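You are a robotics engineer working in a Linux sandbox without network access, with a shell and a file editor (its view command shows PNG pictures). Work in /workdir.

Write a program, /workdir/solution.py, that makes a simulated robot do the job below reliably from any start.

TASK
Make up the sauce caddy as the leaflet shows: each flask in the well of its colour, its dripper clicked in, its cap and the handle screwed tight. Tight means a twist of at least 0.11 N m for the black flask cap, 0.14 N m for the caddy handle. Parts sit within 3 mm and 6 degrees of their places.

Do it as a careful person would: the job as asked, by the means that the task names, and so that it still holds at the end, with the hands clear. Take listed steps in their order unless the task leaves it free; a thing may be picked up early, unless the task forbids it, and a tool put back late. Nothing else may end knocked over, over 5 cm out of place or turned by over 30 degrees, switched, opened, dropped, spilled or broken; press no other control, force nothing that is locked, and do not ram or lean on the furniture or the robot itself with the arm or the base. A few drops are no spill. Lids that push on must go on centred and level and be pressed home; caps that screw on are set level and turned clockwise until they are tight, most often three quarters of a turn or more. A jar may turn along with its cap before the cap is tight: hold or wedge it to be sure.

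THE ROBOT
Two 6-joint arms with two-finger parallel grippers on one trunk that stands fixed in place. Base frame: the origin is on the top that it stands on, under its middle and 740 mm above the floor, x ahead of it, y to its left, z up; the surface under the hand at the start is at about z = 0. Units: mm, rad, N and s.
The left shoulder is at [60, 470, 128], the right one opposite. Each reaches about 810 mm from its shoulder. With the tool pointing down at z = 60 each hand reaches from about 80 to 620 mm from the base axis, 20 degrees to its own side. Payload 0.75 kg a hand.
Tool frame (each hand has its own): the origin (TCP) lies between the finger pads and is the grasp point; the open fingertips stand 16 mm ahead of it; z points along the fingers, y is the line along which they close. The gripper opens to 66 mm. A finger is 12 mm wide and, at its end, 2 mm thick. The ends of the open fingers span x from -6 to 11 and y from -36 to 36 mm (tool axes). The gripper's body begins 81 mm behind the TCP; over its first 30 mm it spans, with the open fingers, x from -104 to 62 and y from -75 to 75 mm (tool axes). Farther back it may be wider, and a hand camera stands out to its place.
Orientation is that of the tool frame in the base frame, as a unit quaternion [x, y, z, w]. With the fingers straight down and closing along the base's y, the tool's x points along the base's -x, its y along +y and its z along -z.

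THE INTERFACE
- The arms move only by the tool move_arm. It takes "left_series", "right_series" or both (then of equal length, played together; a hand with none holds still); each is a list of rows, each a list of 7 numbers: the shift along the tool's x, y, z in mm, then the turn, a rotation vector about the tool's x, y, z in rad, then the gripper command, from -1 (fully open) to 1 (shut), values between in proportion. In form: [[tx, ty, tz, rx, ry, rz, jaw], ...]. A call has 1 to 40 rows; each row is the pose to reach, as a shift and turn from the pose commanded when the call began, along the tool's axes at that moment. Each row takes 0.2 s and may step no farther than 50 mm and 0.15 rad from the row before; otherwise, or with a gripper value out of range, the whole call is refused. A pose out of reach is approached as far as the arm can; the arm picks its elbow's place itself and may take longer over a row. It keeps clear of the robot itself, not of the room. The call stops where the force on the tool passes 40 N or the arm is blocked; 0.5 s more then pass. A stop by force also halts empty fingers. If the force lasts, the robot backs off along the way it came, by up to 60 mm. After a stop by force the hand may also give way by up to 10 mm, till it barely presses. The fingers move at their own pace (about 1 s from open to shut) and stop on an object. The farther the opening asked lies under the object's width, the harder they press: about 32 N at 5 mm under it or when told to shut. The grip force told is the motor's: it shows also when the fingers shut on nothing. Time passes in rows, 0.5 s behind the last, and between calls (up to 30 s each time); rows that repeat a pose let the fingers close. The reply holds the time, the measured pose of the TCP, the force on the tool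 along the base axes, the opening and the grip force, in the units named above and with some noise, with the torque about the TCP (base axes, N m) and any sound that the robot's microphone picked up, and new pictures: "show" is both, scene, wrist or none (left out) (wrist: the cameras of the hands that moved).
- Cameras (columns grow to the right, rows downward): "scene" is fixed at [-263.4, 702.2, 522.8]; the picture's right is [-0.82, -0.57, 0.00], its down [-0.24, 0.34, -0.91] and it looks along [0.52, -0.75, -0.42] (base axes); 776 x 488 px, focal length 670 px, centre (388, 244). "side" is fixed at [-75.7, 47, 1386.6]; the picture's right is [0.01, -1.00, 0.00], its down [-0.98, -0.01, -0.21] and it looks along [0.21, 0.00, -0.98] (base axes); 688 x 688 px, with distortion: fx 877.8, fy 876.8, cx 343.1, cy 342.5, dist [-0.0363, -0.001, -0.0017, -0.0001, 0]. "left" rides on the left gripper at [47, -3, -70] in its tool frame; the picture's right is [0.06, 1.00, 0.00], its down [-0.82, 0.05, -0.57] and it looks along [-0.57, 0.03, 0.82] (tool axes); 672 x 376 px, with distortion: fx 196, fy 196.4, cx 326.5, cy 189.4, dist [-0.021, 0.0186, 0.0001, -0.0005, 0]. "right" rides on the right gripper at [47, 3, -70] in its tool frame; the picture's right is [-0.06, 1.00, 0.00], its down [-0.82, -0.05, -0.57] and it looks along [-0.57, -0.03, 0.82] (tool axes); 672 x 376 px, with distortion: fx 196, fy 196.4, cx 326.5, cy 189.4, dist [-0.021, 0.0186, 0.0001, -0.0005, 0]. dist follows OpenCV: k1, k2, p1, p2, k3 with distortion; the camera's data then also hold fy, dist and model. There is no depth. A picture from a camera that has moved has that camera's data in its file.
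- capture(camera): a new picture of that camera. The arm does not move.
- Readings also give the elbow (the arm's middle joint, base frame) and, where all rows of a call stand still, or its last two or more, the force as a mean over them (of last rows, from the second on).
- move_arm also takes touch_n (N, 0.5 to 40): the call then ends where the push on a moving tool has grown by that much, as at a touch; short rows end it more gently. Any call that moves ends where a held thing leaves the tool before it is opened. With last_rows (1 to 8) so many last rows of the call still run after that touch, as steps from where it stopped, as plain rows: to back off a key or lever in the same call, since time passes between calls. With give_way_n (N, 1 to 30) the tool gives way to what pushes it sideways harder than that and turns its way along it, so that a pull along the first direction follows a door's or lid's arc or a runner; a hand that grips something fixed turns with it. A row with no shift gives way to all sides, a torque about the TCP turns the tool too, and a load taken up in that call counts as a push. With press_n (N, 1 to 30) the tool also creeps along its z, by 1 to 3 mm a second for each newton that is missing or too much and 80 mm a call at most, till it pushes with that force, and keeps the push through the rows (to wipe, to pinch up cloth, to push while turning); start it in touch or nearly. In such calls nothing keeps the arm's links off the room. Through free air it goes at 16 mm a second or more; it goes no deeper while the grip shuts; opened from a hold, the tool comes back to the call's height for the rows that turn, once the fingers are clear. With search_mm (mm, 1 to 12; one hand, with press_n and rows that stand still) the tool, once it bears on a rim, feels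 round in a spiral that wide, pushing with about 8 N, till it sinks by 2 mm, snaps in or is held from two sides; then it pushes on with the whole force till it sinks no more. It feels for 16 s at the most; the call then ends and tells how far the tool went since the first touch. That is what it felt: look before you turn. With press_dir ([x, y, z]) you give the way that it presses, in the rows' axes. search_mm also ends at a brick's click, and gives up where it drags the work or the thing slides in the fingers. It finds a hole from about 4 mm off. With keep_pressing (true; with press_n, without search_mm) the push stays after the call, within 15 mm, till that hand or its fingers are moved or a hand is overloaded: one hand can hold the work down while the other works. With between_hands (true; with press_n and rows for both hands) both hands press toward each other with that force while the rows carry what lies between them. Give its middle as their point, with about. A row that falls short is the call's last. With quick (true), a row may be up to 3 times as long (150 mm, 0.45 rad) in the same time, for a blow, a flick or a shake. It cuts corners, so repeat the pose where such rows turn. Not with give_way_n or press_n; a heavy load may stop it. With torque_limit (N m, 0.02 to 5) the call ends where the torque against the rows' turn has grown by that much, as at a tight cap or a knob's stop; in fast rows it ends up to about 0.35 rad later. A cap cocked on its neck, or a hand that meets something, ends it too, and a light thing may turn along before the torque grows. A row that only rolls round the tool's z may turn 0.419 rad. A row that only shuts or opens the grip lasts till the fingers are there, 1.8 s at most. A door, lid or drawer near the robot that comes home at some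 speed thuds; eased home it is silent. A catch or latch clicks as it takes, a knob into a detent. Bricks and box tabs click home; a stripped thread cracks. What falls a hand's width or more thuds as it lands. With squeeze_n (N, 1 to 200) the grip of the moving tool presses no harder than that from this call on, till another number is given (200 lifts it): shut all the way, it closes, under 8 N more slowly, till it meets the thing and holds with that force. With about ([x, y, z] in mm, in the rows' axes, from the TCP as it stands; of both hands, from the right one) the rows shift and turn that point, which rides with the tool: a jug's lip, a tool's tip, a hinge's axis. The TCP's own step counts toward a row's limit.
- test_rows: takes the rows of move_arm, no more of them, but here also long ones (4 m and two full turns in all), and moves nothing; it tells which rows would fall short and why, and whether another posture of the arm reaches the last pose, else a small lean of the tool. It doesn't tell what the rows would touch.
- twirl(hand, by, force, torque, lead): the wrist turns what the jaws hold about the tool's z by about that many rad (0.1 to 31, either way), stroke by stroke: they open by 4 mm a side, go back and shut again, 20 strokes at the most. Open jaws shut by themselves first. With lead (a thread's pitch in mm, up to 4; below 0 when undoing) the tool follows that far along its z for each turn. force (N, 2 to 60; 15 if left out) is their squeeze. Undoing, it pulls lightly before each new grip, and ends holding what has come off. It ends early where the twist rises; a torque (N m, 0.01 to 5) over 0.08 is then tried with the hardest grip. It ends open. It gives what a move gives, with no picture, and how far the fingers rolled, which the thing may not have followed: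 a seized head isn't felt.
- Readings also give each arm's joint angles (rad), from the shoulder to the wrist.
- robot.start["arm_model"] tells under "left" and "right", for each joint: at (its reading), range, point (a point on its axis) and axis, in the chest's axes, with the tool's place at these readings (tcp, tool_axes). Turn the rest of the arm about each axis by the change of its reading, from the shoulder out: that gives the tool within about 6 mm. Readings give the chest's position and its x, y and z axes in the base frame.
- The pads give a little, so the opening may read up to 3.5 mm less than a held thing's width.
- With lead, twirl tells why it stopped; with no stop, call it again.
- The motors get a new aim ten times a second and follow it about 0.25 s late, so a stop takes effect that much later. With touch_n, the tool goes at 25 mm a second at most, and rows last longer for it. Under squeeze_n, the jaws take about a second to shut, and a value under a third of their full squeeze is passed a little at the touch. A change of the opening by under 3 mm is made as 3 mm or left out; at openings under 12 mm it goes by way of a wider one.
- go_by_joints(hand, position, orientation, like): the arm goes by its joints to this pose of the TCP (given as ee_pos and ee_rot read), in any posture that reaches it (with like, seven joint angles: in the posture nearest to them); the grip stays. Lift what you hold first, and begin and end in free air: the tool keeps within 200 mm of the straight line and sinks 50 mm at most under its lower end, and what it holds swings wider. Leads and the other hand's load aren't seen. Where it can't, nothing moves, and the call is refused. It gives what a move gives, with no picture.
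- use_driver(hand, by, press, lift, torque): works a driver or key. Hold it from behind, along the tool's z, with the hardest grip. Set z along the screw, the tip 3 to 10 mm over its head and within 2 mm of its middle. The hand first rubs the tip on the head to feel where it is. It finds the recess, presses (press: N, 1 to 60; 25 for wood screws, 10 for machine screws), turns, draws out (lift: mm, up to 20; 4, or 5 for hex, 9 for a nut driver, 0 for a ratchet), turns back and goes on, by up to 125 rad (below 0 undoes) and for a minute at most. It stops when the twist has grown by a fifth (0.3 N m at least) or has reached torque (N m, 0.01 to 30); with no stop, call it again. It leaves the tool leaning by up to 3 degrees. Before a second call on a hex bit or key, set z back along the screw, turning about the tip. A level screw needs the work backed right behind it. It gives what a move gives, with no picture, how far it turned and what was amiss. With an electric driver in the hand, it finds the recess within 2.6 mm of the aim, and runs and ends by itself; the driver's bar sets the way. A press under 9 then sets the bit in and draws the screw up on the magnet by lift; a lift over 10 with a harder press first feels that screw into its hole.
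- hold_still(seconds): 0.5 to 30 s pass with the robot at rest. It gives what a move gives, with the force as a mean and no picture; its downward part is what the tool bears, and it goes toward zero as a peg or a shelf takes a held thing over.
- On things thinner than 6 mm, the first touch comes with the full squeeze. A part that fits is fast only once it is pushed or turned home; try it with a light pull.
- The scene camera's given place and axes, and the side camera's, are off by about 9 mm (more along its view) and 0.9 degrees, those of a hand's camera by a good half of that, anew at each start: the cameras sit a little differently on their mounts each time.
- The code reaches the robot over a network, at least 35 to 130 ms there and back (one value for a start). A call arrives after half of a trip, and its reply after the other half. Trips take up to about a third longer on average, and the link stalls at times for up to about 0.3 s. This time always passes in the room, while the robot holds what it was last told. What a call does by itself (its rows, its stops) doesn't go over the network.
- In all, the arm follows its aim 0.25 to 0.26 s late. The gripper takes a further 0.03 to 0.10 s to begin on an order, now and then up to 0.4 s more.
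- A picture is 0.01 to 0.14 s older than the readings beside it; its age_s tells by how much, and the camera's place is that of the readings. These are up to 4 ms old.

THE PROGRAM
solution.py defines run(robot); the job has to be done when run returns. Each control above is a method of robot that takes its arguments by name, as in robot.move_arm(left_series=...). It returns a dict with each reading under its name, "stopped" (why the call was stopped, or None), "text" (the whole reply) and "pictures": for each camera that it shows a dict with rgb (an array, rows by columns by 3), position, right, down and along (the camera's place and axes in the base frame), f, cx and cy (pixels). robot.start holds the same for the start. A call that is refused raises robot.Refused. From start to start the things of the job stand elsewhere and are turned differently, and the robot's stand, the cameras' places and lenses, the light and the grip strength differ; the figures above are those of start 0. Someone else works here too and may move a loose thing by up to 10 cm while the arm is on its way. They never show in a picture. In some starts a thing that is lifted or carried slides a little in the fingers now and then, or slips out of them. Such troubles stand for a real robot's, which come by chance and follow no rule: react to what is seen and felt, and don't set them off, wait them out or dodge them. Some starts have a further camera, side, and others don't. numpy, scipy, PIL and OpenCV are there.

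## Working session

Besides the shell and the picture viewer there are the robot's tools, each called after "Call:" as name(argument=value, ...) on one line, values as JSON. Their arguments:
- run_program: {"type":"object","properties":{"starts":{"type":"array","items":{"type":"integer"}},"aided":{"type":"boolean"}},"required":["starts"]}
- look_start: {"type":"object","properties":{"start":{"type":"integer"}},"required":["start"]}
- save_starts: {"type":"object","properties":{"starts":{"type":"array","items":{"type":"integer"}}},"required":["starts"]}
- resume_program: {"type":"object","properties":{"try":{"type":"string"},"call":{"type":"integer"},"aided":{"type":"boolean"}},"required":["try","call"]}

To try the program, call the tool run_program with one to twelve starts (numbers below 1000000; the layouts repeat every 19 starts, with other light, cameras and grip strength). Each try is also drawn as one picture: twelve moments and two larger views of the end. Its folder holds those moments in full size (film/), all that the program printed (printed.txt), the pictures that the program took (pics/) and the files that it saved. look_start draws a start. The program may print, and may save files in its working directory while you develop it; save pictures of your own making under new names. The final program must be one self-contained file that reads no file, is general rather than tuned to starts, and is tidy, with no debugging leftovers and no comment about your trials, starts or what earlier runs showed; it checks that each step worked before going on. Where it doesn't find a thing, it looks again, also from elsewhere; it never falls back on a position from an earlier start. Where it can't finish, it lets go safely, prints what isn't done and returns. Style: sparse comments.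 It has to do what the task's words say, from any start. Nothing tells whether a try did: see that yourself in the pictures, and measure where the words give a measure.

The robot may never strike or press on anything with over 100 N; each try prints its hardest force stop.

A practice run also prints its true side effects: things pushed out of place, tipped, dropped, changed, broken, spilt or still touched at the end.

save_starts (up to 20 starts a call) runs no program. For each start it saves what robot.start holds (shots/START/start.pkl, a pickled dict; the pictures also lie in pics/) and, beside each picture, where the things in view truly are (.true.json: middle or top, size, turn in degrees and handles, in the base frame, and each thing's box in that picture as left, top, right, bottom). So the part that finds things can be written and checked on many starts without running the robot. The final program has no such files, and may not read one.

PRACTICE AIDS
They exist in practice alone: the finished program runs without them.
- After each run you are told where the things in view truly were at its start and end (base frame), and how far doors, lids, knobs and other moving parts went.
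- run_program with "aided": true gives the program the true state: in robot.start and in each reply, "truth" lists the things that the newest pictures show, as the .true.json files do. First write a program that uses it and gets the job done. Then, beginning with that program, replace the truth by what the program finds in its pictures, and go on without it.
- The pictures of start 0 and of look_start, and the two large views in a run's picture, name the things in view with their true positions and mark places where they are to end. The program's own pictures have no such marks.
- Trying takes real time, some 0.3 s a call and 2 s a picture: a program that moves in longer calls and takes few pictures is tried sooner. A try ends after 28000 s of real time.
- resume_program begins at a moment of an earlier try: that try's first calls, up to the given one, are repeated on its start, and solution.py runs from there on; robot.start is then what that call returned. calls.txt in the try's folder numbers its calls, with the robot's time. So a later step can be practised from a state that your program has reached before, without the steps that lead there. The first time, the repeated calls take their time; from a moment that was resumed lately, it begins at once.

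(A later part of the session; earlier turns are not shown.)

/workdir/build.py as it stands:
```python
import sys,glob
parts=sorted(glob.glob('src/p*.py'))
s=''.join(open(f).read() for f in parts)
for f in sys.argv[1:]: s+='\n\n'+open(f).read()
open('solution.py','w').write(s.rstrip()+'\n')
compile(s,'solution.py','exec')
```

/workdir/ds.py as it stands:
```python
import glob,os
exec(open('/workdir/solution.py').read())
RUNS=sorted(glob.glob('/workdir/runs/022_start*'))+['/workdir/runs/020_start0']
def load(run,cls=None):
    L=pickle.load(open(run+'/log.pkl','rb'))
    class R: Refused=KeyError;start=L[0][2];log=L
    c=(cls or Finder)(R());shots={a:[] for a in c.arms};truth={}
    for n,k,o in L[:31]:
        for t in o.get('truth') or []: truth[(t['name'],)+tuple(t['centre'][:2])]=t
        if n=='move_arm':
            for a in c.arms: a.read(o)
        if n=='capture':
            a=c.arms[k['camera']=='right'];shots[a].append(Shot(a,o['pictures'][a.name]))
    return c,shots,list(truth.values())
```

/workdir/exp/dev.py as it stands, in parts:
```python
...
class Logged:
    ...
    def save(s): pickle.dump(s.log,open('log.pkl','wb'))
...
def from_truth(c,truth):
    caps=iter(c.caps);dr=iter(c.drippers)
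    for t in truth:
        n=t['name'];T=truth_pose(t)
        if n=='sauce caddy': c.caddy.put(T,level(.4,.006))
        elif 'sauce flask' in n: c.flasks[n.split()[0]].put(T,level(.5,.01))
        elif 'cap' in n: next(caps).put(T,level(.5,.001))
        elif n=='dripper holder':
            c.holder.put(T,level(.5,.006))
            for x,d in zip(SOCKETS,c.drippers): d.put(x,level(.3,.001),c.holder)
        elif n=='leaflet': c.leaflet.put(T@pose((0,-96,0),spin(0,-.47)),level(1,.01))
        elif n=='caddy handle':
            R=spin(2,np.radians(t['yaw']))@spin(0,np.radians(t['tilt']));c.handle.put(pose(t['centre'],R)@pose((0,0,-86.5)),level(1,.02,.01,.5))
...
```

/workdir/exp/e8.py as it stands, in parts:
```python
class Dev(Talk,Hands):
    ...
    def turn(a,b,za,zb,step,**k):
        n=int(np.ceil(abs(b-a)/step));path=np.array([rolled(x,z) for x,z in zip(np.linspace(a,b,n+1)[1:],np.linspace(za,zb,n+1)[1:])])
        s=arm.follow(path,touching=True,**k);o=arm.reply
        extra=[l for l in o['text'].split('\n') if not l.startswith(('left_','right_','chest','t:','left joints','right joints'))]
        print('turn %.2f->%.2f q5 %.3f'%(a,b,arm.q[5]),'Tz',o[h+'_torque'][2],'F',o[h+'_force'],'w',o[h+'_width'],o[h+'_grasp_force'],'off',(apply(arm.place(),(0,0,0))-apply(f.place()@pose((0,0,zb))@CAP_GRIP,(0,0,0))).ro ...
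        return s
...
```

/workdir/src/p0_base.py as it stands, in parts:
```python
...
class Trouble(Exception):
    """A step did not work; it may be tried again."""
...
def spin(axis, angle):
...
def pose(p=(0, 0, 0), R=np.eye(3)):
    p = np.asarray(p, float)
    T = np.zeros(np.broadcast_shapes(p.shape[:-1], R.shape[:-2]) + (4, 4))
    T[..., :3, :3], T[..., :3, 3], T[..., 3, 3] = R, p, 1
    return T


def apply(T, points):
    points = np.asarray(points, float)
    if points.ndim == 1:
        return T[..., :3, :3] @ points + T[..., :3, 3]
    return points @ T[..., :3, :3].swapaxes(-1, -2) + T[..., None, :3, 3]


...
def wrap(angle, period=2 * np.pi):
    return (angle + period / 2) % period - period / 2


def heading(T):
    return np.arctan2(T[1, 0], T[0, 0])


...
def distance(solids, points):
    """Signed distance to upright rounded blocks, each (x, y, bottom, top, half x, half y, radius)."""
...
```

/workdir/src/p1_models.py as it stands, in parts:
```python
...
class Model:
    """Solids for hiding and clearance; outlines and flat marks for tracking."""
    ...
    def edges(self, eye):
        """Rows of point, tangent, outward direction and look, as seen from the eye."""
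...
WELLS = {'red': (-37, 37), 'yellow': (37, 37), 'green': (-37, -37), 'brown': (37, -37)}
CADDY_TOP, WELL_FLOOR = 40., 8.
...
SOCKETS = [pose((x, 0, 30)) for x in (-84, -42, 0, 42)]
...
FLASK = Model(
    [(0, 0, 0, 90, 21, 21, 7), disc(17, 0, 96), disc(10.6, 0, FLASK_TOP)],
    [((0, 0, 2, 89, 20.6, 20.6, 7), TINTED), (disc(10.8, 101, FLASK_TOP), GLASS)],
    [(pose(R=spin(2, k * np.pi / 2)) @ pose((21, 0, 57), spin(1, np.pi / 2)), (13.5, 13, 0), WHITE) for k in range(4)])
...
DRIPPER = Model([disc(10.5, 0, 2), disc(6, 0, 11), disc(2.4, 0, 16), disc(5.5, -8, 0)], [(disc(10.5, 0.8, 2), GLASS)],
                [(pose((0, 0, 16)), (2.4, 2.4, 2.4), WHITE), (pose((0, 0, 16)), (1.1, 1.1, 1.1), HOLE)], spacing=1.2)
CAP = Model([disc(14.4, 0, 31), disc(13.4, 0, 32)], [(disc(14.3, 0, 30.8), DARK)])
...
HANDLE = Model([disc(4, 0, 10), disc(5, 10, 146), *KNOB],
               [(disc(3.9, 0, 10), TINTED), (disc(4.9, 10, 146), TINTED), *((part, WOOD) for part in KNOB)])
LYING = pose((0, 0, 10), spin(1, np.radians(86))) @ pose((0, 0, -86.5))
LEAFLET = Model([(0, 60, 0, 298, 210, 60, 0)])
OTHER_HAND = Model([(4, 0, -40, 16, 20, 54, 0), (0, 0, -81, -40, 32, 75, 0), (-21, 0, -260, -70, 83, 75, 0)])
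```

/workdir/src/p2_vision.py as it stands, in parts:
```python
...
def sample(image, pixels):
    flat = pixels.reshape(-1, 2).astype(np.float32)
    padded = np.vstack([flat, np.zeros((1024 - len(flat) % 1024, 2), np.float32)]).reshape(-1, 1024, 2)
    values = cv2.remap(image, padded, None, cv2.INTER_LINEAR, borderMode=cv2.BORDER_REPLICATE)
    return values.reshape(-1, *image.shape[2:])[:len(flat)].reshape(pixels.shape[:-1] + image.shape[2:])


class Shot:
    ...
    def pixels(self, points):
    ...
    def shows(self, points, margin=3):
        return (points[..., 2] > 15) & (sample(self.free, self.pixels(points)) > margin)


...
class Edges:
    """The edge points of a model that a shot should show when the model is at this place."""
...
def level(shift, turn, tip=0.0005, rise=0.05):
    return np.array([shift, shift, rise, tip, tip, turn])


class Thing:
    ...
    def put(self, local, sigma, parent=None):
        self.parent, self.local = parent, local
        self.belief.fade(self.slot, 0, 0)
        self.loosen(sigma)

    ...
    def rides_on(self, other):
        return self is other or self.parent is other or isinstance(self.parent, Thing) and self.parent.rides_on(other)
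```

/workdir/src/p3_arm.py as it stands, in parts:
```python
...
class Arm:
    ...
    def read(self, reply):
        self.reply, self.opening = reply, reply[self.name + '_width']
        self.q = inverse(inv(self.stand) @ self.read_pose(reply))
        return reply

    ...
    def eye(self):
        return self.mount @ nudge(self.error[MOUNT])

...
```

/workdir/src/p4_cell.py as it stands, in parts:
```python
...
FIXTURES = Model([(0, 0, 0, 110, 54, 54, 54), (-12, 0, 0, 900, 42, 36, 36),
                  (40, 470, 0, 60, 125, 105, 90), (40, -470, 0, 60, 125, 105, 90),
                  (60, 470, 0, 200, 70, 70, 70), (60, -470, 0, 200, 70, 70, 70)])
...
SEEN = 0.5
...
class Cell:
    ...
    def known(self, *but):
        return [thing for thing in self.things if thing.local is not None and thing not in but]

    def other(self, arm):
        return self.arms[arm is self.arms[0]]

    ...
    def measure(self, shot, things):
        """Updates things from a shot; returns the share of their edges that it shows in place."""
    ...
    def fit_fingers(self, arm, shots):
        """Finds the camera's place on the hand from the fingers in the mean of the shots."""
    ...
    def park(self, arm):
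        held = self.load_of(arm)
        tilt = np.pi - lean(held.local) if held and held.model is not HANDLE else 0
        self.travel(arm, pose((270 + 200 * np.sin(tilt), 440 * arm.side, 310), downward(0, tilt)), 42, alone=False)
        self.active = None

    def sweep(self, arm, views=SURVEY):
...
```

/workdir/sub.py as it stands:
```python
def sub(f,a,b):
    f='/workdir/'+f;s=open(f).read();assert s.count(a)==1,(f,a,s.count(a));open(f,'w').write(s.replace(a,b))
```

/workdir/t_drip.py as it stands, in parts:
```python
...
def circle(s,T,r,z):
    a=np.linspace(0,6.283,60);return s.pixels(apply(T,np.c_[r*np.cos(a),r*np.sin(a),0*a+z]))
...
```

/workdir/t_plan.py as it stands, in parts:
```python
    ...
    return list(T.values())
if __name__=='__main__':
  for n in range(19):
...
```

View /tmp/a.png

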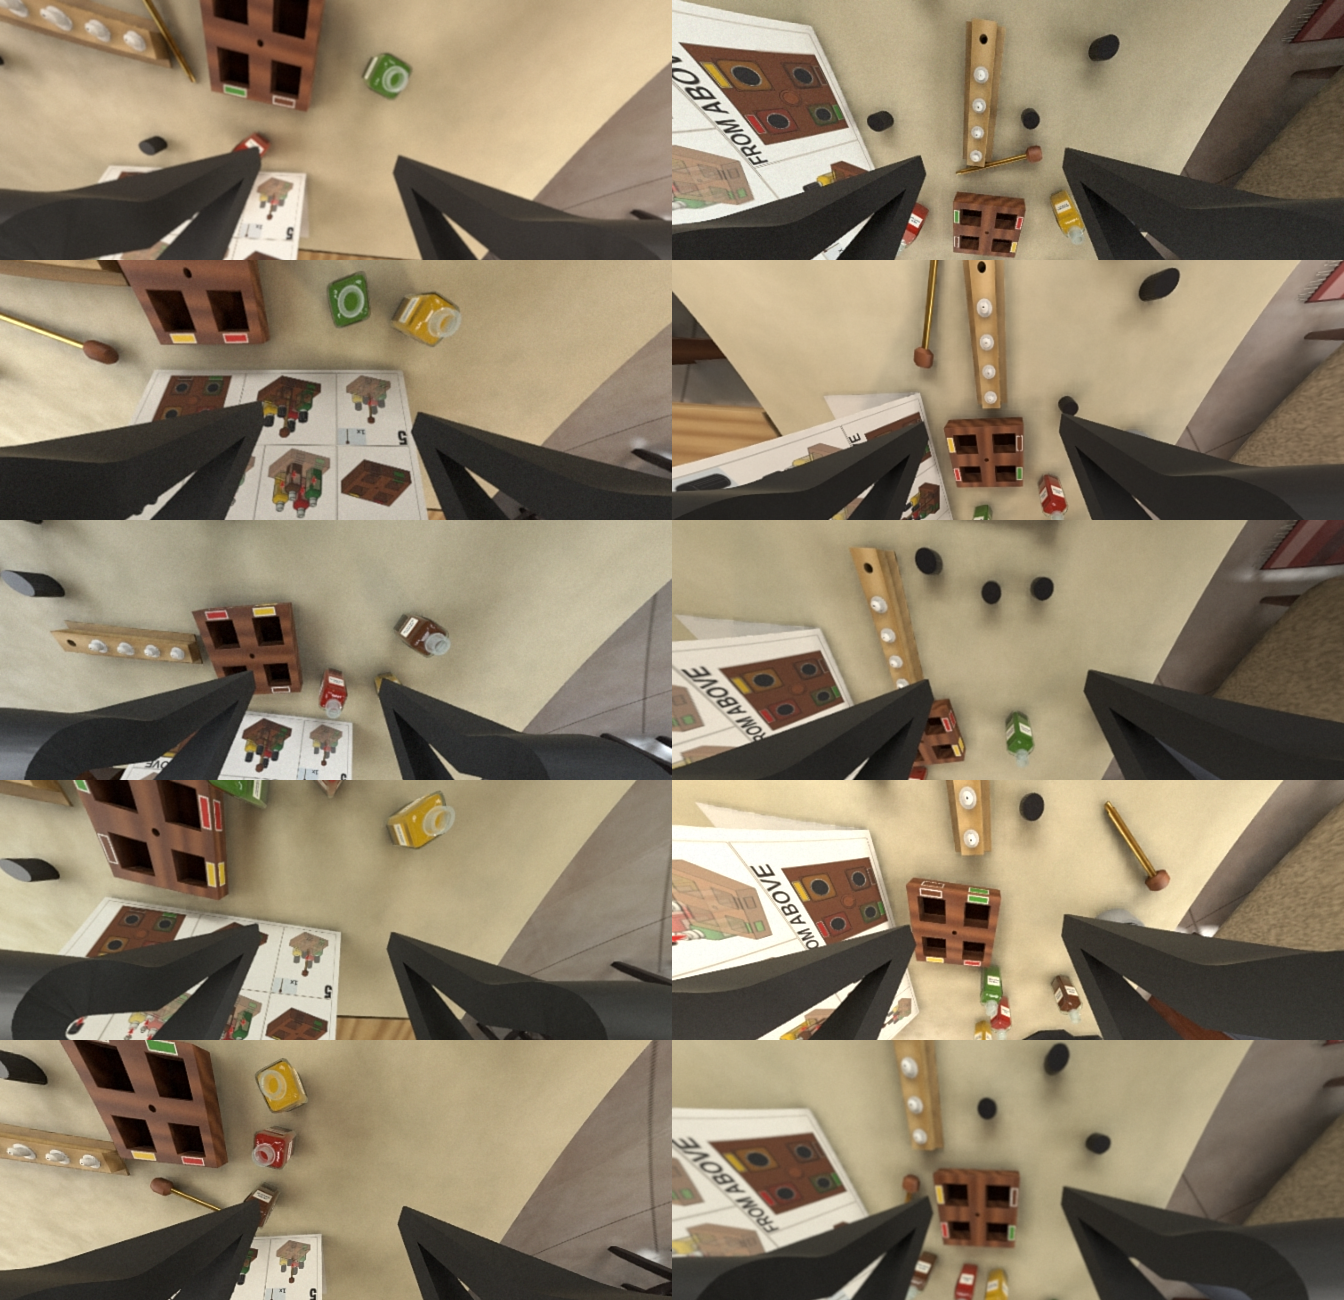

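```bash
cd /workdir && cat > src/p5_find.py <<'E'
# ---------------------------------------------------------------- finding things

# Ranges of brightness, log(red / green) and log(green / blue), all relative to the table top.
HUES = {'dark': ((0, .5), (-.2, .16), (-.5, .1)), 'wood': ((0, .9), (.17, .6), (-.15, .4)),
        'red': ((0, 3), (.5, 9), (-1, .4)), 'yellow': ((.25, 3), (-.05, .4), (.42, 9)),
        'green': ((0, 3), (-9, -.18), (-.1, 9)), 'brown': ((0, .8), (.13, .55), (-.15, .45)),
        'beech': ((.4, 1.4), (.06, .24), (.1, .5)), 'white': ((.9, 3), (-.2, .04), (-.4, -.06))}
CELL = 3.
TABLE = np.stack(np.meshgrid(np.arange(-130, 740, CELL), np.arange(-570, 570, CELL), 0, indexing='ij'), -1)[:, :, 0]


def hue_map(shot, hue):
    image = shot.image(.7)
    logs = np.log(image + .03)
    features = image.mean(-1), logs[..., 0] - logs[..., 1], logs[..., 1] - logs[..., 2]
    return np.all([(f > low) & (f < high) for f, (low, high) in zip(features, HUES[hue])], 0).astype(np.float32)


def evidence(shots, hue, points):
    """The share of the shots, near ones counting most, that show this hue at each point."""
    total, weight = 0, 0.15
    for shot in shots:
        seen = apply(inv(shot.arm.place(shot.q) @ shot.arm.eye()), points)
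        trust = shot.shows(seen) * (350 / np.maximum(norm(seen, axis=-1), 250)) ** 3
        total, weight = total + trust * sample(hue_map(shot, hue), shot.pixels(seen)), weight + trust
    return (total / weight).astype(np.float32)


def patch(x, y, hx, hy, radius=0):
    return x, y, -1e3, 1e3, hx, hy, radius


class Sign:
    """How a thing shows from above at a height: (hue, patches, gap to a band round them without that hue)."""

    def __init__(self, height, parts, yaws=(0,), guesses=(0,), rest=np.eye(4), sigma=level(4, .05)):
        self.height, self.parts, self.rest, self.sigma = height, parts, rest, sigma
        self.yaws, self.guesses = np.radians(yaws), np.radians(guesses)

    def places(self, shots, allowed, count=5):
        """The likeliest places, each as a list of guesses at its turn."""
        span = np.arange(-100, 101) * CELL
        offsets = np.stack(np.meshgrid(span, span, 0, indexing='ij'), -1)[:, :, 0]
        scores = np.zeros((len(self.yaws), *TABLE.shape[:2]), np.float32)
        for hue, patches, gap in self.parts:
            seen = evidence(shots, hue, TABLE + self.height * Z)
            for score, yaw in zip(scores, self.yaws):
                away = distance(patches, offsets @ spin(2, yaw))
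                inside, band = away <= 0, (away > gap) & (away < 1.5 * gap + 6)
                score += cv2.filter2D(seen, -1, inside / inside.sum() - band / band.sum()) / len(self.parts)
        best = scores.max(0) * allowed
        for _ in range(count):
            at = np.unravel_index(best.argmax(), best.shape)
            if best[at] > 0.12:
                yaw = self.yaws[scores[:, at[0], at[1]].argmax()]
                yield [pose(TABLE[at], spin(2, yaw + guess)) @ self.rest for guess in self.guesses]
                best[norm(TABLE - TABLE[at], axis=-1) < 25] = 0


SIGNS = {
    'leaflet': Sign(0, [('white', [patch(0, 60, 210, 60)], 8)], range(-120, -59, 3),
                    rest=pose(R=spin(0, -.47)), sigma=level(1, .01)),
    'caddy': Sign(35, [('wood', [patch(0, 0, 75, 75, 75)], 30)], guesses=range(0, 90, 15), sigma=level(12, .1)),
    'holder': Sign(26, [('beech', [patch(0, 0, 104, 18)], 10), ('white', [patch(*s[:2, 3], 7, 7, 7) for s in SOCKETS], 8)],
                   range(0, 360, 4)),
    'cap': Sign(16, [('dark', [patch(0, 0, 9, 9, 9)], 16)], sigma=level(4, 0)),
    'handle': Sign(11, [('wood', [patch(73, 0, 10, 10, 10)], 10), ('yellow', [patch(-14, 0, 70, 3)], 6)],
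                   range(0, 360, 3), rest=LYING, sigma=level(3, .03, .004, .3)),
    **{hue + ' flask': Sign(78, [(hue, [patch(0, 0, 15, 15, 15)], 20)], guesses=(0, 30, 60), sigma=level(4, .2))
       for hue in WELLS},
}


class Finder(Cell):
    """Finds things by their colours, and makes sure of them by their edges."""

    def fit(self, thing, shots, most):
        """Measures a thing in the shots that show it best; returns the share of its edges found in them."""
        def shown(shot):
            view = inv(shot.arm.place(shot.q) @ shot.arm.eye())
            blockers = [(view @ other.place(), other.model) for other in self.known(thing)]
            return len(Edges(shot, thing.model, view @ thing.place(), blockers).u)

        counts = np.array([shown(shot) for shot in shots])
        best = [k for k in np.argsort(-counts)[:most] if counts[k] > max(12, counts.max() / 4)]
        shares = [self.measure(shots[k], [thing]) for k in best]
        return counts[best] @ shares / (counts[best].sum() + 10)

    def detect(self, thing, shots):
        """Looks all over the table for a thing, apart from where others are known to stand."""
        sign, allowed = SIGNS[thing.name], np.ones(TABLE.shape[:2], bool)
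        others = [other for other in self.known() if not other.rides_on(thing)]
        for place, model in [(other.place(), other.model) for other in others] + [(np.eye(4), FIXTURES)]:
            allowed &= distance(model.solids, apply(inv(place), TABLE + 10 * Z)) > 0
        before = self.belief.save()
        best, after = SEEN, None
        for guesses in sign.places(shots, allowed):
            for place in guesses:
                thing.put(place, sign.sigma)
                share = self.fit(thing, shots, 5) if thing.model.outlines else 1
                self.say_find(thing, place, share)
                if share > best:
                    best, after = share, self.belief.save()
                self.belief.load(before)
            if best > 0.62:
                break
        if after:
            self.belief.load(after)
            if thing is self.caddy:
                self.read_labels(shots)
        for arm in self.arms:
            arm.read(arm.reply)
        return after is not None

    def say_find(self, thing, place, share):
        pass

    def read_labels(self, shots):
        """Turns the caddy by the quarter turns that put its coloured labels right."""
        quarters = pose(R=spin(2, np.arange(4) * np.pi / 2))
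        votes = sum(evidence(shots, hue, apply(self.caddy.place() @ quarters, [(x + d, np.sign(y) * 67, CADDY_TOP)
                                                                              for d in (-8, 0, 8)])).mean(1)
                    for hue, (x, y) in WELLS.items() if hue != 'brown')
        self.caddy.put(self.caddy.place() @ quarters[votes.argmax()], level(1.5, .01))

    def survey(self):
        self.park(self.arms[1])
        shots = []
        for arm in self.arms:
            views = self.sweep(arm)
            arm.table_colour = np.median(np.vstack([shot.rgb[shot.free > 5][::50] for shot in views]), 0)
            self.fit_fingers(arm, views)
            shots += views
        self.study(shots)

    def study(self, shots):
        """The caddy comes first, since the sight of it straightens out both arms."""
        if not self.detect(self.caddy, shots):
            self.find_again(self.caddy)
        self.fit(self.caddy, shots, len(shots))
        self.detect(self.leaflet, shots)
        missing = [thing for thing in [self.holder, *self.flasks.values(), *self.caps, self.handle]
                   if not self.detect(thing, shots)]
        for thing in missing:
            self.find_again(thing)
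        for dripper, socket in zip(self.drippers, SOCKETS):
            dripper.put(socket, level(.3, .001), self.holder)

    def find_again(self, thing):
        raise Trouble('the %s cannot be found' % thing.name)


E
python build.py exp/dev.py; cat > t_find.py <<'E'
exec(open('/workdir/ds.py').read())
class F(Finder):
    def say_find(s,t,p,sh): s.tried.setdefault(t.name,[]).append((p[:2,3].round(),round(sh,2)))
    def find_again(s,t): print('   MISSING',t.name,s.tried.get(t.name))
def report(c,truth):
    out=[]
    for t in c.known():
        if t.model is DRIPPER: continue
        key={'caddy':'sauce caddy','holder':'dripper holder','cap':'black flask cap','handle':'caddy handle','leaflet':'leaflet'}.get(t.name) or t.name.replace(' ',' sauce ')
        p=apply(t.place(),(0,0,86.5) if t.model is HANDLE else (0,0,0));yaw=np.degrees(heading(t.place()))
        if t.model is LEAFLET: p=p+96*spin(2,heading(t.place()))[:,1]
        tt=[x for x in truth if x['name']==key]
        if not tt: out.append(t.name+' notruth');continue
        x=min(tt,key=lambda x:norm(p[:2]-x['centre'][:2]));e=norm(p[:2]-x['centre'][:2])
        dy=np.degrees(wrap(np.radians(yaw-x['yaw']),np.pi/2 if t.model is FLASK else 2*np.pi))
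        out.append('%s %.0f%s'%(t.name[:3],e,'' if t.model in(CAP,HANDLE) else '/%.0f'%dy)+('[%.2f,%d]'%(max(s for _,s in c.tried[t.name]),len(c.tried[t.name])) if t.model not in (CAP,LEAFLET) else ''))
    return ' '.join(out)+' caps '+str([float(s) for _,s in c.tried['cap']])
if __name__=='__main__':
  for run in RUNS if len(sys.argv)<2 else [r for r in RUNS if r.split('start')[1] in sys.argv[1:]]:
    c,shots,truth=load(run,F);c.tried={};t0=time.time()
    for a,ss in shots.items():
        a.table_colour=np.median(np.vstack([s.rgb[s.free>5][::50] for s in ss]),0);c.fit_fingers(a,ss)
    try: c.study(sum(shots.values(),[]))
    except Exception: traceback.print_exc()
    print(run[-7:],'%.0fs'%(time.time()-t0),report(c,truth),flush=True)
E
python t_find.py
```

```text
start21 11s lea 13/-1 cad 3/-1[0.88,6] hol 5/-1[0.78,1] red 3/-1[0.79,3] yel 1/-1[0.88,3] gre 2/-1[0.85,3] bro 1/-0[0.82,3] cap 4 cap 5 cap 5 cap 5 han 3[0.72,1] caps [0.94, 0.93, 0.94, 0.93]
start22 11s lea 6/1 cad 7/0[0.88,6] hol 5/1[0.71,1] red 7/1[0.80,3] yel 9/1[0.87,3] gre 8/1[0.86,3] bro 9/1[0.86,6] cap 6 cap 5 cap 6 cap 7 han 7[0.74,1] caps [0.92, 0.92, 0.8, 0.93]
start23 12s lea 87/-1 cad 4/-1[0.86,6] hol 2/-1[0.85,1] red 4/-1[0.85,3] yel 7/-1[0.79,3] gre 6/-1[0.86,3] bro 7/-1[0.85,6] cap 1 cap 6 cap 2 cap 2 han 5[0.59,5] caps [0.93, 0.93, 0.94, 0.87]
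start24 11s lea 6/-2 cad 3/0[0.91,6] hol 3/-1[0.78,1] red 4/-0[0.79,3] yel 4/-1[0.83,3] gre 5/-1[0.86,3] bro 4/-1[0.77,3] cap 4 cap 3 cap 3 cap 2 han 5[0.72,1] caps [0.95, 0.93, 0.94, 0.94]
start25 11s lea 4/-2 cad 6/-0[0.89,6] hol 7/0[0.86,1] red 7/-0[0.85,3] yel 6/-0[0.86,3] gre 7/-0[0.85,3] bro 6/-0[0.84,3] cap 8 cap 8 cap 7 cap 8 han 7[0.73,1] caps [0.95, 0.94, 0.9, 0.88]
start26 10s lea 3/1 cad 4/0[0.87,6] hol 3/1[0.76,1] red 5/0[0.85,3] yel 6/-0[0.90,3] gre 6/0[0.86,3] bro 4/-0[0.77,3] cap 3 cap 2 cap 4 cap 4 han 4[0.81,1] caps [0.94, 0.93, 0.94, 0.93]
start27 11s lea 121/-9 cad 6/1[0.90,6] hol 7/0[0.83,1] red 4/0[0.80,3] yel 4/0[0.85,3] gre 5/0[0.83,3] bro 5/1[0.83,3] cap 7 cap 6 cap 7 cap 7 han 5[0.73,1] caps [0.95, 0.94, 0.93, 0.89]
start28 10s lea 1/-1 cad 5/0[0.93,6] hol 5/0[0.79,1] red 6/0[0.85,3] yel 7/0[0.85,3] gre 7/1[0.87,3] bro 7/1[0.85,3] cap 6 cap 4 cap 3 cap 4 han 4[0.72,1] caps [0.89, 0.92, 0.92, 0.93]
start29 10s lea 116/7 cad 7/-0[0.90,6] hol 6/-0[0.72,1] red 9/-2[0.88,3] yel 8/0[0.85,3] gre 9/-0[0.83,3] bro 8/0[0.82,3] cap 6 cap 7 cap 7 cap 7 han 7[0.74,1] caps [0.95, 0.94, 0.94, 0.76]
start31 10s lea 6/0 cad 1/-1[0.87,6] hol 2/-1[0.75,1] red 1/-0[0.84,3] yel 1/0[0.85,3] gre 3/-1[0.86,3] bro 1/-1[0.85,3] cap 3 cap 4 cap 2 cap 3 han 2[0.81,1] caps [0.94, 0.93, 0.94, 0.93]
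start32 11s lea 5/-1 cad 3/-0[0.86,6] hol 2/0[0.81,1] red 4/-0[0.78,3] yel 3/0[0.83,3] gre 3/0[0.89,3] bro 3/0[0.76,3] cap 4 cap 3 cap 4 cap 3 han 3[0.84,1] caps [0.94, 0.92, 0.92, 0.91]
start35 10s lea 7/-1 cad 7/-0[0.86,6] hol 6/0[0.76,1] red 7/-0[0.82,3] yel 7/-0[0.87,3] gre 7/-0[0.84,3] bro 6/-0[0.76,3] cap 7 cap 7 cap 7 cap 7 han 7[0.79,1] caps [0.94, 0.94, 0.93, 0.92]
_start0 11s lea 5/-1 cad 4/0[0.88,6] hol 2/1[0.78,1] red 4/-0[0.78,3] yel 5/1[0.86,3] gre 4/-0[0.82,3] bro 4/0[0.84,6] cap 3 cap 4 cap 2 cap 1 han 2[0.78,1] caps [0.92, 0.94, 0.94, 0.92]
```

```bash
cd /workdir && python - <<'E'
exec(open('ds.py').read())
ims=[]
for run in [r for r in RUNS if r[-2:] in('23','27','29','22')]:
    c,shots,truth=load(run);from_truth(c,truth)
    for a,ss in shots.items():
        a.table_colour=np.median(np.vstack([s.rgb[s.free>5][::50] for s in ss]),0);c.fit_fingers(a,ss)
        for s in ss: c.measure(s,[c.caddy])
    S=sum(shots.values(),[]);row=[]
    for z in (0,60):
        e=cv2.cvtColor((evidence(S,'white',TABLE+z*Z)*255).astype(np.uint8),cv2.COLOR_GRAY2BGR)
        p=apply(c.leaflet.place(),[(-210,0,z/.89),(210,0,z/.89)]);u=((p[:,:2]-TABLE[0,0,:2])/CELL)[:,::-1].round().astype(int)
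        for k in u: cv2.circle(e,tuple(k),2,(0,0,255),-1)
        row.append(e[140:])
    ims.append(np.vstack(row))
cv2.imwrite('/tmp/a.png',np.hstack(ims))
E
```

```text
(no output)
```

View /tmp/a.png

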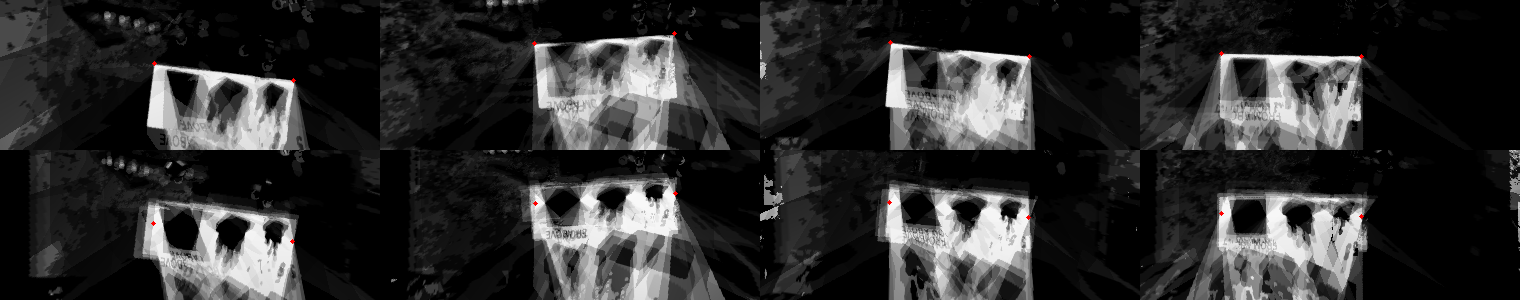

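```bash
cd /workdir && python - <<'E'
from sub import sub
sub('src/p5_find.py',"[patch(0, 60, 210, 60)], 8)], range(-120, -59, 3)","[patch(0, 6, 210, 6)], 3)], range(-135, -44, 2)")
sub('src/p1_models.py',"LEAFLET = Model([(0, 60, 0, 298, 210, 60, 0)])","LEAFLET = Model([(0, 60, 0, 298, 215, 60, 0)])")
E
python build.py exp/dev.py; python t_find.py | cut -c1-32,150-230
```

```text
start21 10s lea 11/-1 cad 3/-1[0an 3[0.72,1] caps [0.94, 0.93, 0.94, 0.93]
start22 11s lea 3/0 cad 7/0[0.884,1] caps [0.92, 0.92, 0.8, 0.93]
start23 12s lea 10/-1 cad 4/-1[0an 5[0.59,5] caps [0.93, 0.93, 0.94, 0.87]
start24 10s lea 8/-1 cad 3/0[0.9 5[0.72,1] caps [0.95, 0.93, 0.94, 0.94]
start25 10s lea 8/-2 cad 6/-0[0. 7[0.73,1] caps [0.95, 0.94, 0.9, 0.88]
start26 11s lea 4/0 cad 4/0[0.87.81,1] caps [0.94, 0.93, 0.94, 0.93]
start27 11s lea 10/1 cad 6/1[0.973,1] caps [0.95, 0.94, 0.93, 0.89]
start28 11s lea 2/1 cad 5/0[0.932,1] caps [0.89, 0.92, 0.92, 0.93]
start29 11s lea 4/0 cad 7/-0[0.9[0.74,1] caps [0.95, 0.94, 0.94, 0.76]
start31 11s lea 7/1 cad 1/-1[0.82[0.81,1] caps [0.94, 0.93, 0.94, 0.93]
start32 11s lea 5/-1 cad 3/-0[0.0.84,1] caps [0.94, 0.92, 0.92, 0.91]
start35 11s lea 3/0 cad 7/-0[0.87[0.79,1] caps [0.94, 0.94, 0.93, 0.92]
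_start0 11s lea 9/1 cad 4/0[0.88.78,1] caps [0.92, 0.94, 0.94, 0.92]
```

```bash
cd /workdir && ls && wc -l src/* && cat src/p0_base.py src/p1_models.py
```

```text
body.py
build.py
cal.pkl
calls.py
calshots.pkl
ds.py
exp
explib.py
kin.py
mont.py
pics
plot.py
replay.py
runs
shots
solution.py
src
start0
sub.py
t_core.py
t_dims.py
t_drip.py
t_find.py
t_fing.py
t_fing2.py
t_fit.py
t_fit2.py
t_geo.py
t_geo2.py
t_kin.py
t_plan.py
t_play.py
t_rect.py
t_steps.py
t_stiff.py
t_track.py
t_x.py
tools_list.py
tools_mont.py
v
vis0.py
  141 src/p0_base.py
  109 src/p1_models.py
  270 src/p2_vision.py
  171 src/p3_arm.py
  204 src/p4_cell.py
  152 src/p5_find.py
  339 src/p6_hands.py
  142 src/p7_job.py
 1528 total
"""Makes up the sauce caddy: flasks, drippers, caps and handle, in the leaflet's order.

The hand cameras track edge models of the parts. One Kalman filter holds the places of the
parts together with the errors of both arms, so every look also calibrates the arm.
"""
import copy

import cv2
import numpy as np
from numpy.linalg import inv, norm
from scipy import ndimage
from scipy.optimize import linear_sum_assignment
from scipy.spatial.transform import Rotation

X, Y, Z = np.eye(3)


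class Trouble(Exception):
    """A step did not work; it may be tried again."""


# ---------------------------------------------------------------- geometry

def rot(vector):
    return Rotation.from_rotvec(vector).as_matrix()


def rotvec(R):
    return Rotation.from_matrix(R).as_rotvec()


def spin(axis, angle):
    angle = np.asarray(angle, float)
    i, j = (axis + 1) % 3, (axis + 2) % 3
    R = np.zeros(angle.shape + (3, 3))
    R[..., axis, axis] = 1
    R[..., i, i] = R[..., j, j] = np.cos(angle)
    R[..., j, i], R[..., i, j] = np.sin(angle), -np.sin(angle)
    return R


def pose(p=(0, 0, 0), R=np.eye(3)):
    p = np.asarray(p, float)
    T = np.zeros(np.broadcast_shapes(p.shape[:-1], R.shape[:-2]) + (4, 4))
    T[..., :3, :3], T[..., :3, 3], T[..., 3, 3] = R, p, 1
    return T


def apply(T, points):
    points = np.asarray(points, float)
    if points.ndim == 1:
        return T[..., :3, :3] @ points + T[..., :3, 3]
    return points @ T[..., :3, :3].swapaxes(-1, -2) + T[..., None, :3, 3]


def nudge(step):
    return pose(step[:3], rot(step[3:]))


def twists(T):
    """Turns a small shift and turn in the frame T into a twist about the base origin."""
    R = T[:3, :3]
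    return np.block([[R, np.cross(T[:3, 3], R.T).T], [0 * R, R]])


def unit(v):
    return v / (norm(v, axis=-1, keepdims=True) + 1e-12)


def wrap(angle, period=2 * np.pi):
    return (angle + period / 2) % period - period / 2


def heading(T):
    return np.arctan2(T[1, 0], T[0, 0])


def lean(T):
    return np.arccos(np.clip(T[..., 2, 2], -1, 1))


def downward(yaw, tilt=0.):
    """Tool pointing down with its camera looking toward yaw; tilt swings the fingers that way."""
    return spin(2, yaw) @ spin(1, np.pi - np.asarray(tilt))


def distance(solids, points):
    """Signed distance to upright rounded blocks, each (x, y, bottom, top, half x, half y, radius)."""
    best = np.full(points.shape[:-1], np.inf)
    for x, y, bottom, top, hx, hy, radius in solids:
        a, b = abs(points[..., 0] - x) - hx + radius, abs(points[..., 1] - y) - hy + radius
        side = np.hypot(np.maximum(a, 0), np.maximum(b, 0)) + np.minimum(np.maximum(a, b), 0) - radius
        end = np.maximum(bottom - points[..., 2], points[..., 2] - top)
        best = np.minimum(best, np.hypot(np.maximum(side, 0), np.maximum(end, 0))
                          + np.minimum(np.maximum(side, end), 0))
    return best


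# ---------------------------------------------------------------- arm kinematics, from the shoulder

UPPER, BEND, FORE, HAND = 305.85, 0.19595, 300., 199.8
LEAST_FOLD = 0.25
LOW = np.array([-2.6, -1.7, 0.3, -2.9, 0.2, -2.95])
HIGH = np.array([2.6, 1.15, 2.95, 2.9, 2.12, 2.95])


def forward(q, stretch=(0, 0)):
    """Tool pose, joint axes and a point on each axis."""
    waist = spin(2, q[..., 0])
    elbow = (waist @ spin(1, q[..., 1] + BEND))[..., 2] * (UPPER + stretch[0])
    fore = waist @ spin(1, q[..., 1] + q[..., 2])
    wrist = elbow + fore[..., 2] * (FORE + stretch[1])
    rolled = fore @ spin(2, q[..., 3])
    R = rolled @ spin(1, q[..., 4]) @ spin(2, q[..., 5])
    axes = [waist[..., 2], waist[..., 1], waist[..., 1], fore[..., 2], rolled[..., 1], R[..., 2]]
    points = [0 * elbow, 0 * elbow, elbow, wrist, wrist, wrist]
    return pose(wrist + R[..., 2] * HAND, R), np.stack(axes, -2), np.stack(points, -2)


def inverse(T, stretch=(0, 0), least_fold=0.):
    upper, fore = UPPER + stretch[0], FORE + stretch[1]
    x, y, z = np.moveaxis(T[..., :3, 3] - T[..., :3, 2] * HAND, -1, 0)
    out = np.hypot(x, y)
    fold = np.arccos(np.clip((out ** 2 + z ** 2 - upper ** 2 - fore ** 2) / (2 * upper * fore), -1, np.cos(least_fold)))
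    waist = np.arctan2(y, x)
    shoulder = np.arctan2(out, z) - np.arctan2(fore * np.sin(fold), upper + fore * np.cos(fold)) - BEND
    M = (spin(2, waist) @ spin(1, shoulder + fold + BEND)).swapaxes(-1, -2) @ T[..., :3, :3]
    return np.stack([waist, shoulder, fold + BEND, np.arctan2(M[..., 1, 2], M[..., 0, 2]), lean(M),
                     np.arctan2(M[..., 2, 1], -M[..., 2, 0])], -1)


def gravity(q, load=0.):
    """Torque of the arm's weight at each joint, N m."""
    T, axes, points = forward(q)
    elbow, wrist = points[..., 2, :], points[..., 3, :]
    masses = [(0.79, 0.7 * elbow, 1), (0.73, 0.37 * elbow + 0.63 * wrist, 2),
              (0.8, apply(T, (-8, 0, -95)), 5), (load, T[..., :3, 3], 5)]
    return sum(9.81e-3 * mass * (np.cross(Z, at[..., None, :] - points) * axes).sum(-1) * (np.arange(6) <= last)
               for mass, at, last in masses)


# ---------------------------------------------------------------- shapes of the parts

# How an edge looks: weights on (outside - inside) of R, G, B; whether it is a thin line; its scatter in px.
DARK, WOOD, HOLE = (.33, .34, .33, 0, .3), (0, .5, .5, 0, .3), (1, 0, 0, 0, .3)
WHITE, GLASS, LINE = (0, 0, -1, 0, .3), (0, 0, -.9, 0, .7), (0, 0, 1, 1, .3)
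TINTED, WARM = (0, 0, 1, 0, .7), (-1.2, 0, 1.6, 0, .5)
FINE = 0.5


def segment(a, b, trim=0.):
    a, b = np.array(a, float), np.array(b, float)
    along = unit(b - a)
    return a + np.arange(trim + FINE / 2, norm(b - a) - trim, FINE)[:, None] * along, along


def perimeter(hx, hy, radius):
    """Points round a rounded rectangle, with their outward normals."""
    points, normals = [], []
    for k in range(4):
        a, b = ((hx, hy), (hy, hx))[k % 2]
        run = np.arange(radius - b + FINE / 2, b - radius, FINE)
        count = int(radius * np.pi / 2 / FINE)
        angle = np.r_[0 * run, (np.arange(count) + .5) * np.pi / 2 / max(count, 1)]
        n = spin(2, angle)[..., 0]
        p = np.c_[0 * angle + a - radius, np.r_[run, np.full(count, b - radius)], 0 * angle] + radius * n
        points.append(p @ spin(2, k * np.pi / 2).T)
        normals.append(n @ spin(2, k * np.pi / 2).T)
    return np.vstack(points), np.vstack(normals)


def strokes(points, along, out, look):
    return np.hstack([np.broadcast_to(part, (len(points), np.shape(part)[-1])) for part in (points, along, out, look)])


def disc(radius, bottom, top):
    return 0, 0, bottom, top, radius, radius, radius


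class Model:
    """Solids for hiding and clearance; outlines and flat marks for tracking."""

    def __init__(self, solids, outlines=(), marks=(), lines=(), spacing=2.5):
        self.solids, self.lines, self.spacing = solids, [np.zeros((0, 14)), *lines], spacing
        self.outlines = [(solid, *perimeter(*solid[4:]), look) for solid, look in outlines]
        self.marks = []
        for place, size, look in marks:
            p, n = perimeter(*size)
            R = place[:3, :3]
            self.marks.append((place, strokes(apply(place, p), np.cross(Z, n) @ R.T, n @ R.T, look)))
        corners = np.array([(x + s * hx, y + s * hy, z) for x, y, low, high, hx, hy, _ in solids
                            for s, z in ((-1, low), (1, high))] or [(0, 0, 0)])
        self.middle = (corners.min(0) + corners.max(0)) / 2
        self.size = norm(corners.max(0) - self.middle)

    def edges(self, eye):
        """Rows of point, tangent, outward direction and look, as seen from the eye."""
        found = self.lines + [mark for place, mark in self.marks
                              if unit(eye - place[:3, 3]) @ place[:3, 2] > 0.1]
        for (x, y, bottom, top, *_), p, n, look in self.outlines:
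            p = p + (x, y, 0)
            facing = ((eye - p) * n).sum(1) > 0
            for z, up in ((bottom, -1), (top, 1)):
                rim = facing != (up * (eye[2] - z) > 0)
                found.append(strokes(p[rim] + z * Z, np.cross(Z, n[rim]), n[rim] + up * Z, look))
            for i in np.flatnonzero(facing != np.roll(facing, 1)):
                corner = (p[i] + p[i - 1]) / 2
                found.append(strokes(*segment(corner + bottom * Z, corner + top * Z), n[i] + n[i - 1], look))
        return np.vstack(found)


def finger_model(opening):
    lines = []
    for side in (-1, 1):
        y = side * (opening / 2 - 0.13)
        lines += [strokes(*segment((9.38, y + side * 1.415, 16), (17.4, y + side * 16.6, -22), 3), X + Z, DARK),
                  strokes(*segment((-0.56, y, 16), (9.38, y, 16), 1.5), -side * Y, DARK),
                  strokes(*segment((-0.56, y, 16), (-15.14, y + side * 3.5, -30), 3), -side * Y, DARK)]
    return Model([], lines=lines)


WELLS = {'red': (-37, 37), 'yellow': (37, 37), 'green': (-37, -37), 'brown': (37, -37)}
CADDY_TOP, WELL_FLOOR = 40., 8.
FLASK_TOP, CAP_REST, CAP_SEAT, HANDLE_REST, HANDLE_SEAT = 124., 118., 111., 33.5, 30.
SOCKETS = [pose((x, 0, 30)) for x in (-84, -42, 0, 42)]

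CADDY = Model(
    [(0, 0, 0, CADDY_TOP, 74, 74, 0)], [((0, 0, 0, CADDY_TOP, 74, 74, 0), WOOD)],
    [(pose((x, y, CADDY_TOP)), (21.8, 21.8, 0), HOLE) for x, y in WELLS.values()]
    + [(pose((x, np.sign(y) * 66.9, CADDY_TOP + .2)), (15.8, 4.9, 0), LINE) for x, y in WELLS.values()]
    + [(pose((0, 0, CADDY_TOP)), (4.3, 4.3, 4.3), HOLE)])
FLASK = Model(
    [(0, 0, 0, 90, 21, 21, 7), disc(17, 0, 96), disc(10.6, 0, FLASK_TOP)],
    [((0, 0, 2, 89, 20.6, 20.6, 7), TINTED), (disc(10.8, 101, FLASK_TOP), GLASS)],
    [(pose(R=spin(2, k * np.pi / 2)) @ pose((21, 0, 57), spin(1, np.pi / 2)), (13.5, 13, 0), WHITE) for k in range(4)])
HOLDER = Model(
    [(0, 0, 0, 5, 104.5, 28, 0), (0, 0, 0, 30, 104.5, 17, 0)],
    [((0, 0, 0, 5, 104.5, 28, 0), WARM), ((0, 0, 5, 30, 104.5, 17, 0), WARM)],
    [(pose((84, 0, 30)), (5, 5, 5), HOLE)])
DRIPPER = Model([disc(10.5, 0, 2), disc(6, 0, 11), disc(2.4, 0, 16), disc(5.5, -8, 0)], [(disc(10.5, 0.8, 2), GLASS)],
                [(pose((0, 0, 16)), (2.4, 2.4, 2.4), WHITE), (pose((0, 0, 16)), (1.1, 1.1, 1.1), HOLE)], spacing=1.2)
CAP = Model([disc(14.4, 0, 31), disc(13.4, 0, 32)], [(disc(14.3, 0, 30.8), DARK)])
KNOB = [disc(14.9, 153, 165), disc(13.2, 149, 169.5), disc(10.4, 146, 173)]
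HANDLE = Model([disc(4, 0, 10), disc(5, 10, 146), *KNOB],
               [(disc(3.9, 0, 10), TINTED), (disc(4.9, 10, 146), TINTED), *((part, WOOD) for part in KNOB)])
LYING = pose((0, 0, 10), spin(1, np.radians(86))) @ pose((0, 0, -86.5))
LEAFLET = Model([(0, 60, 0, 298, 215, 60, 0)])
OTHER_HAND = Model([(4, 0, -40, 16, 20, 54, 0), (0, 0, -81, -40, 32, 75, 0), (-21, 0, -260, -70, 83, 75, 0)])
```

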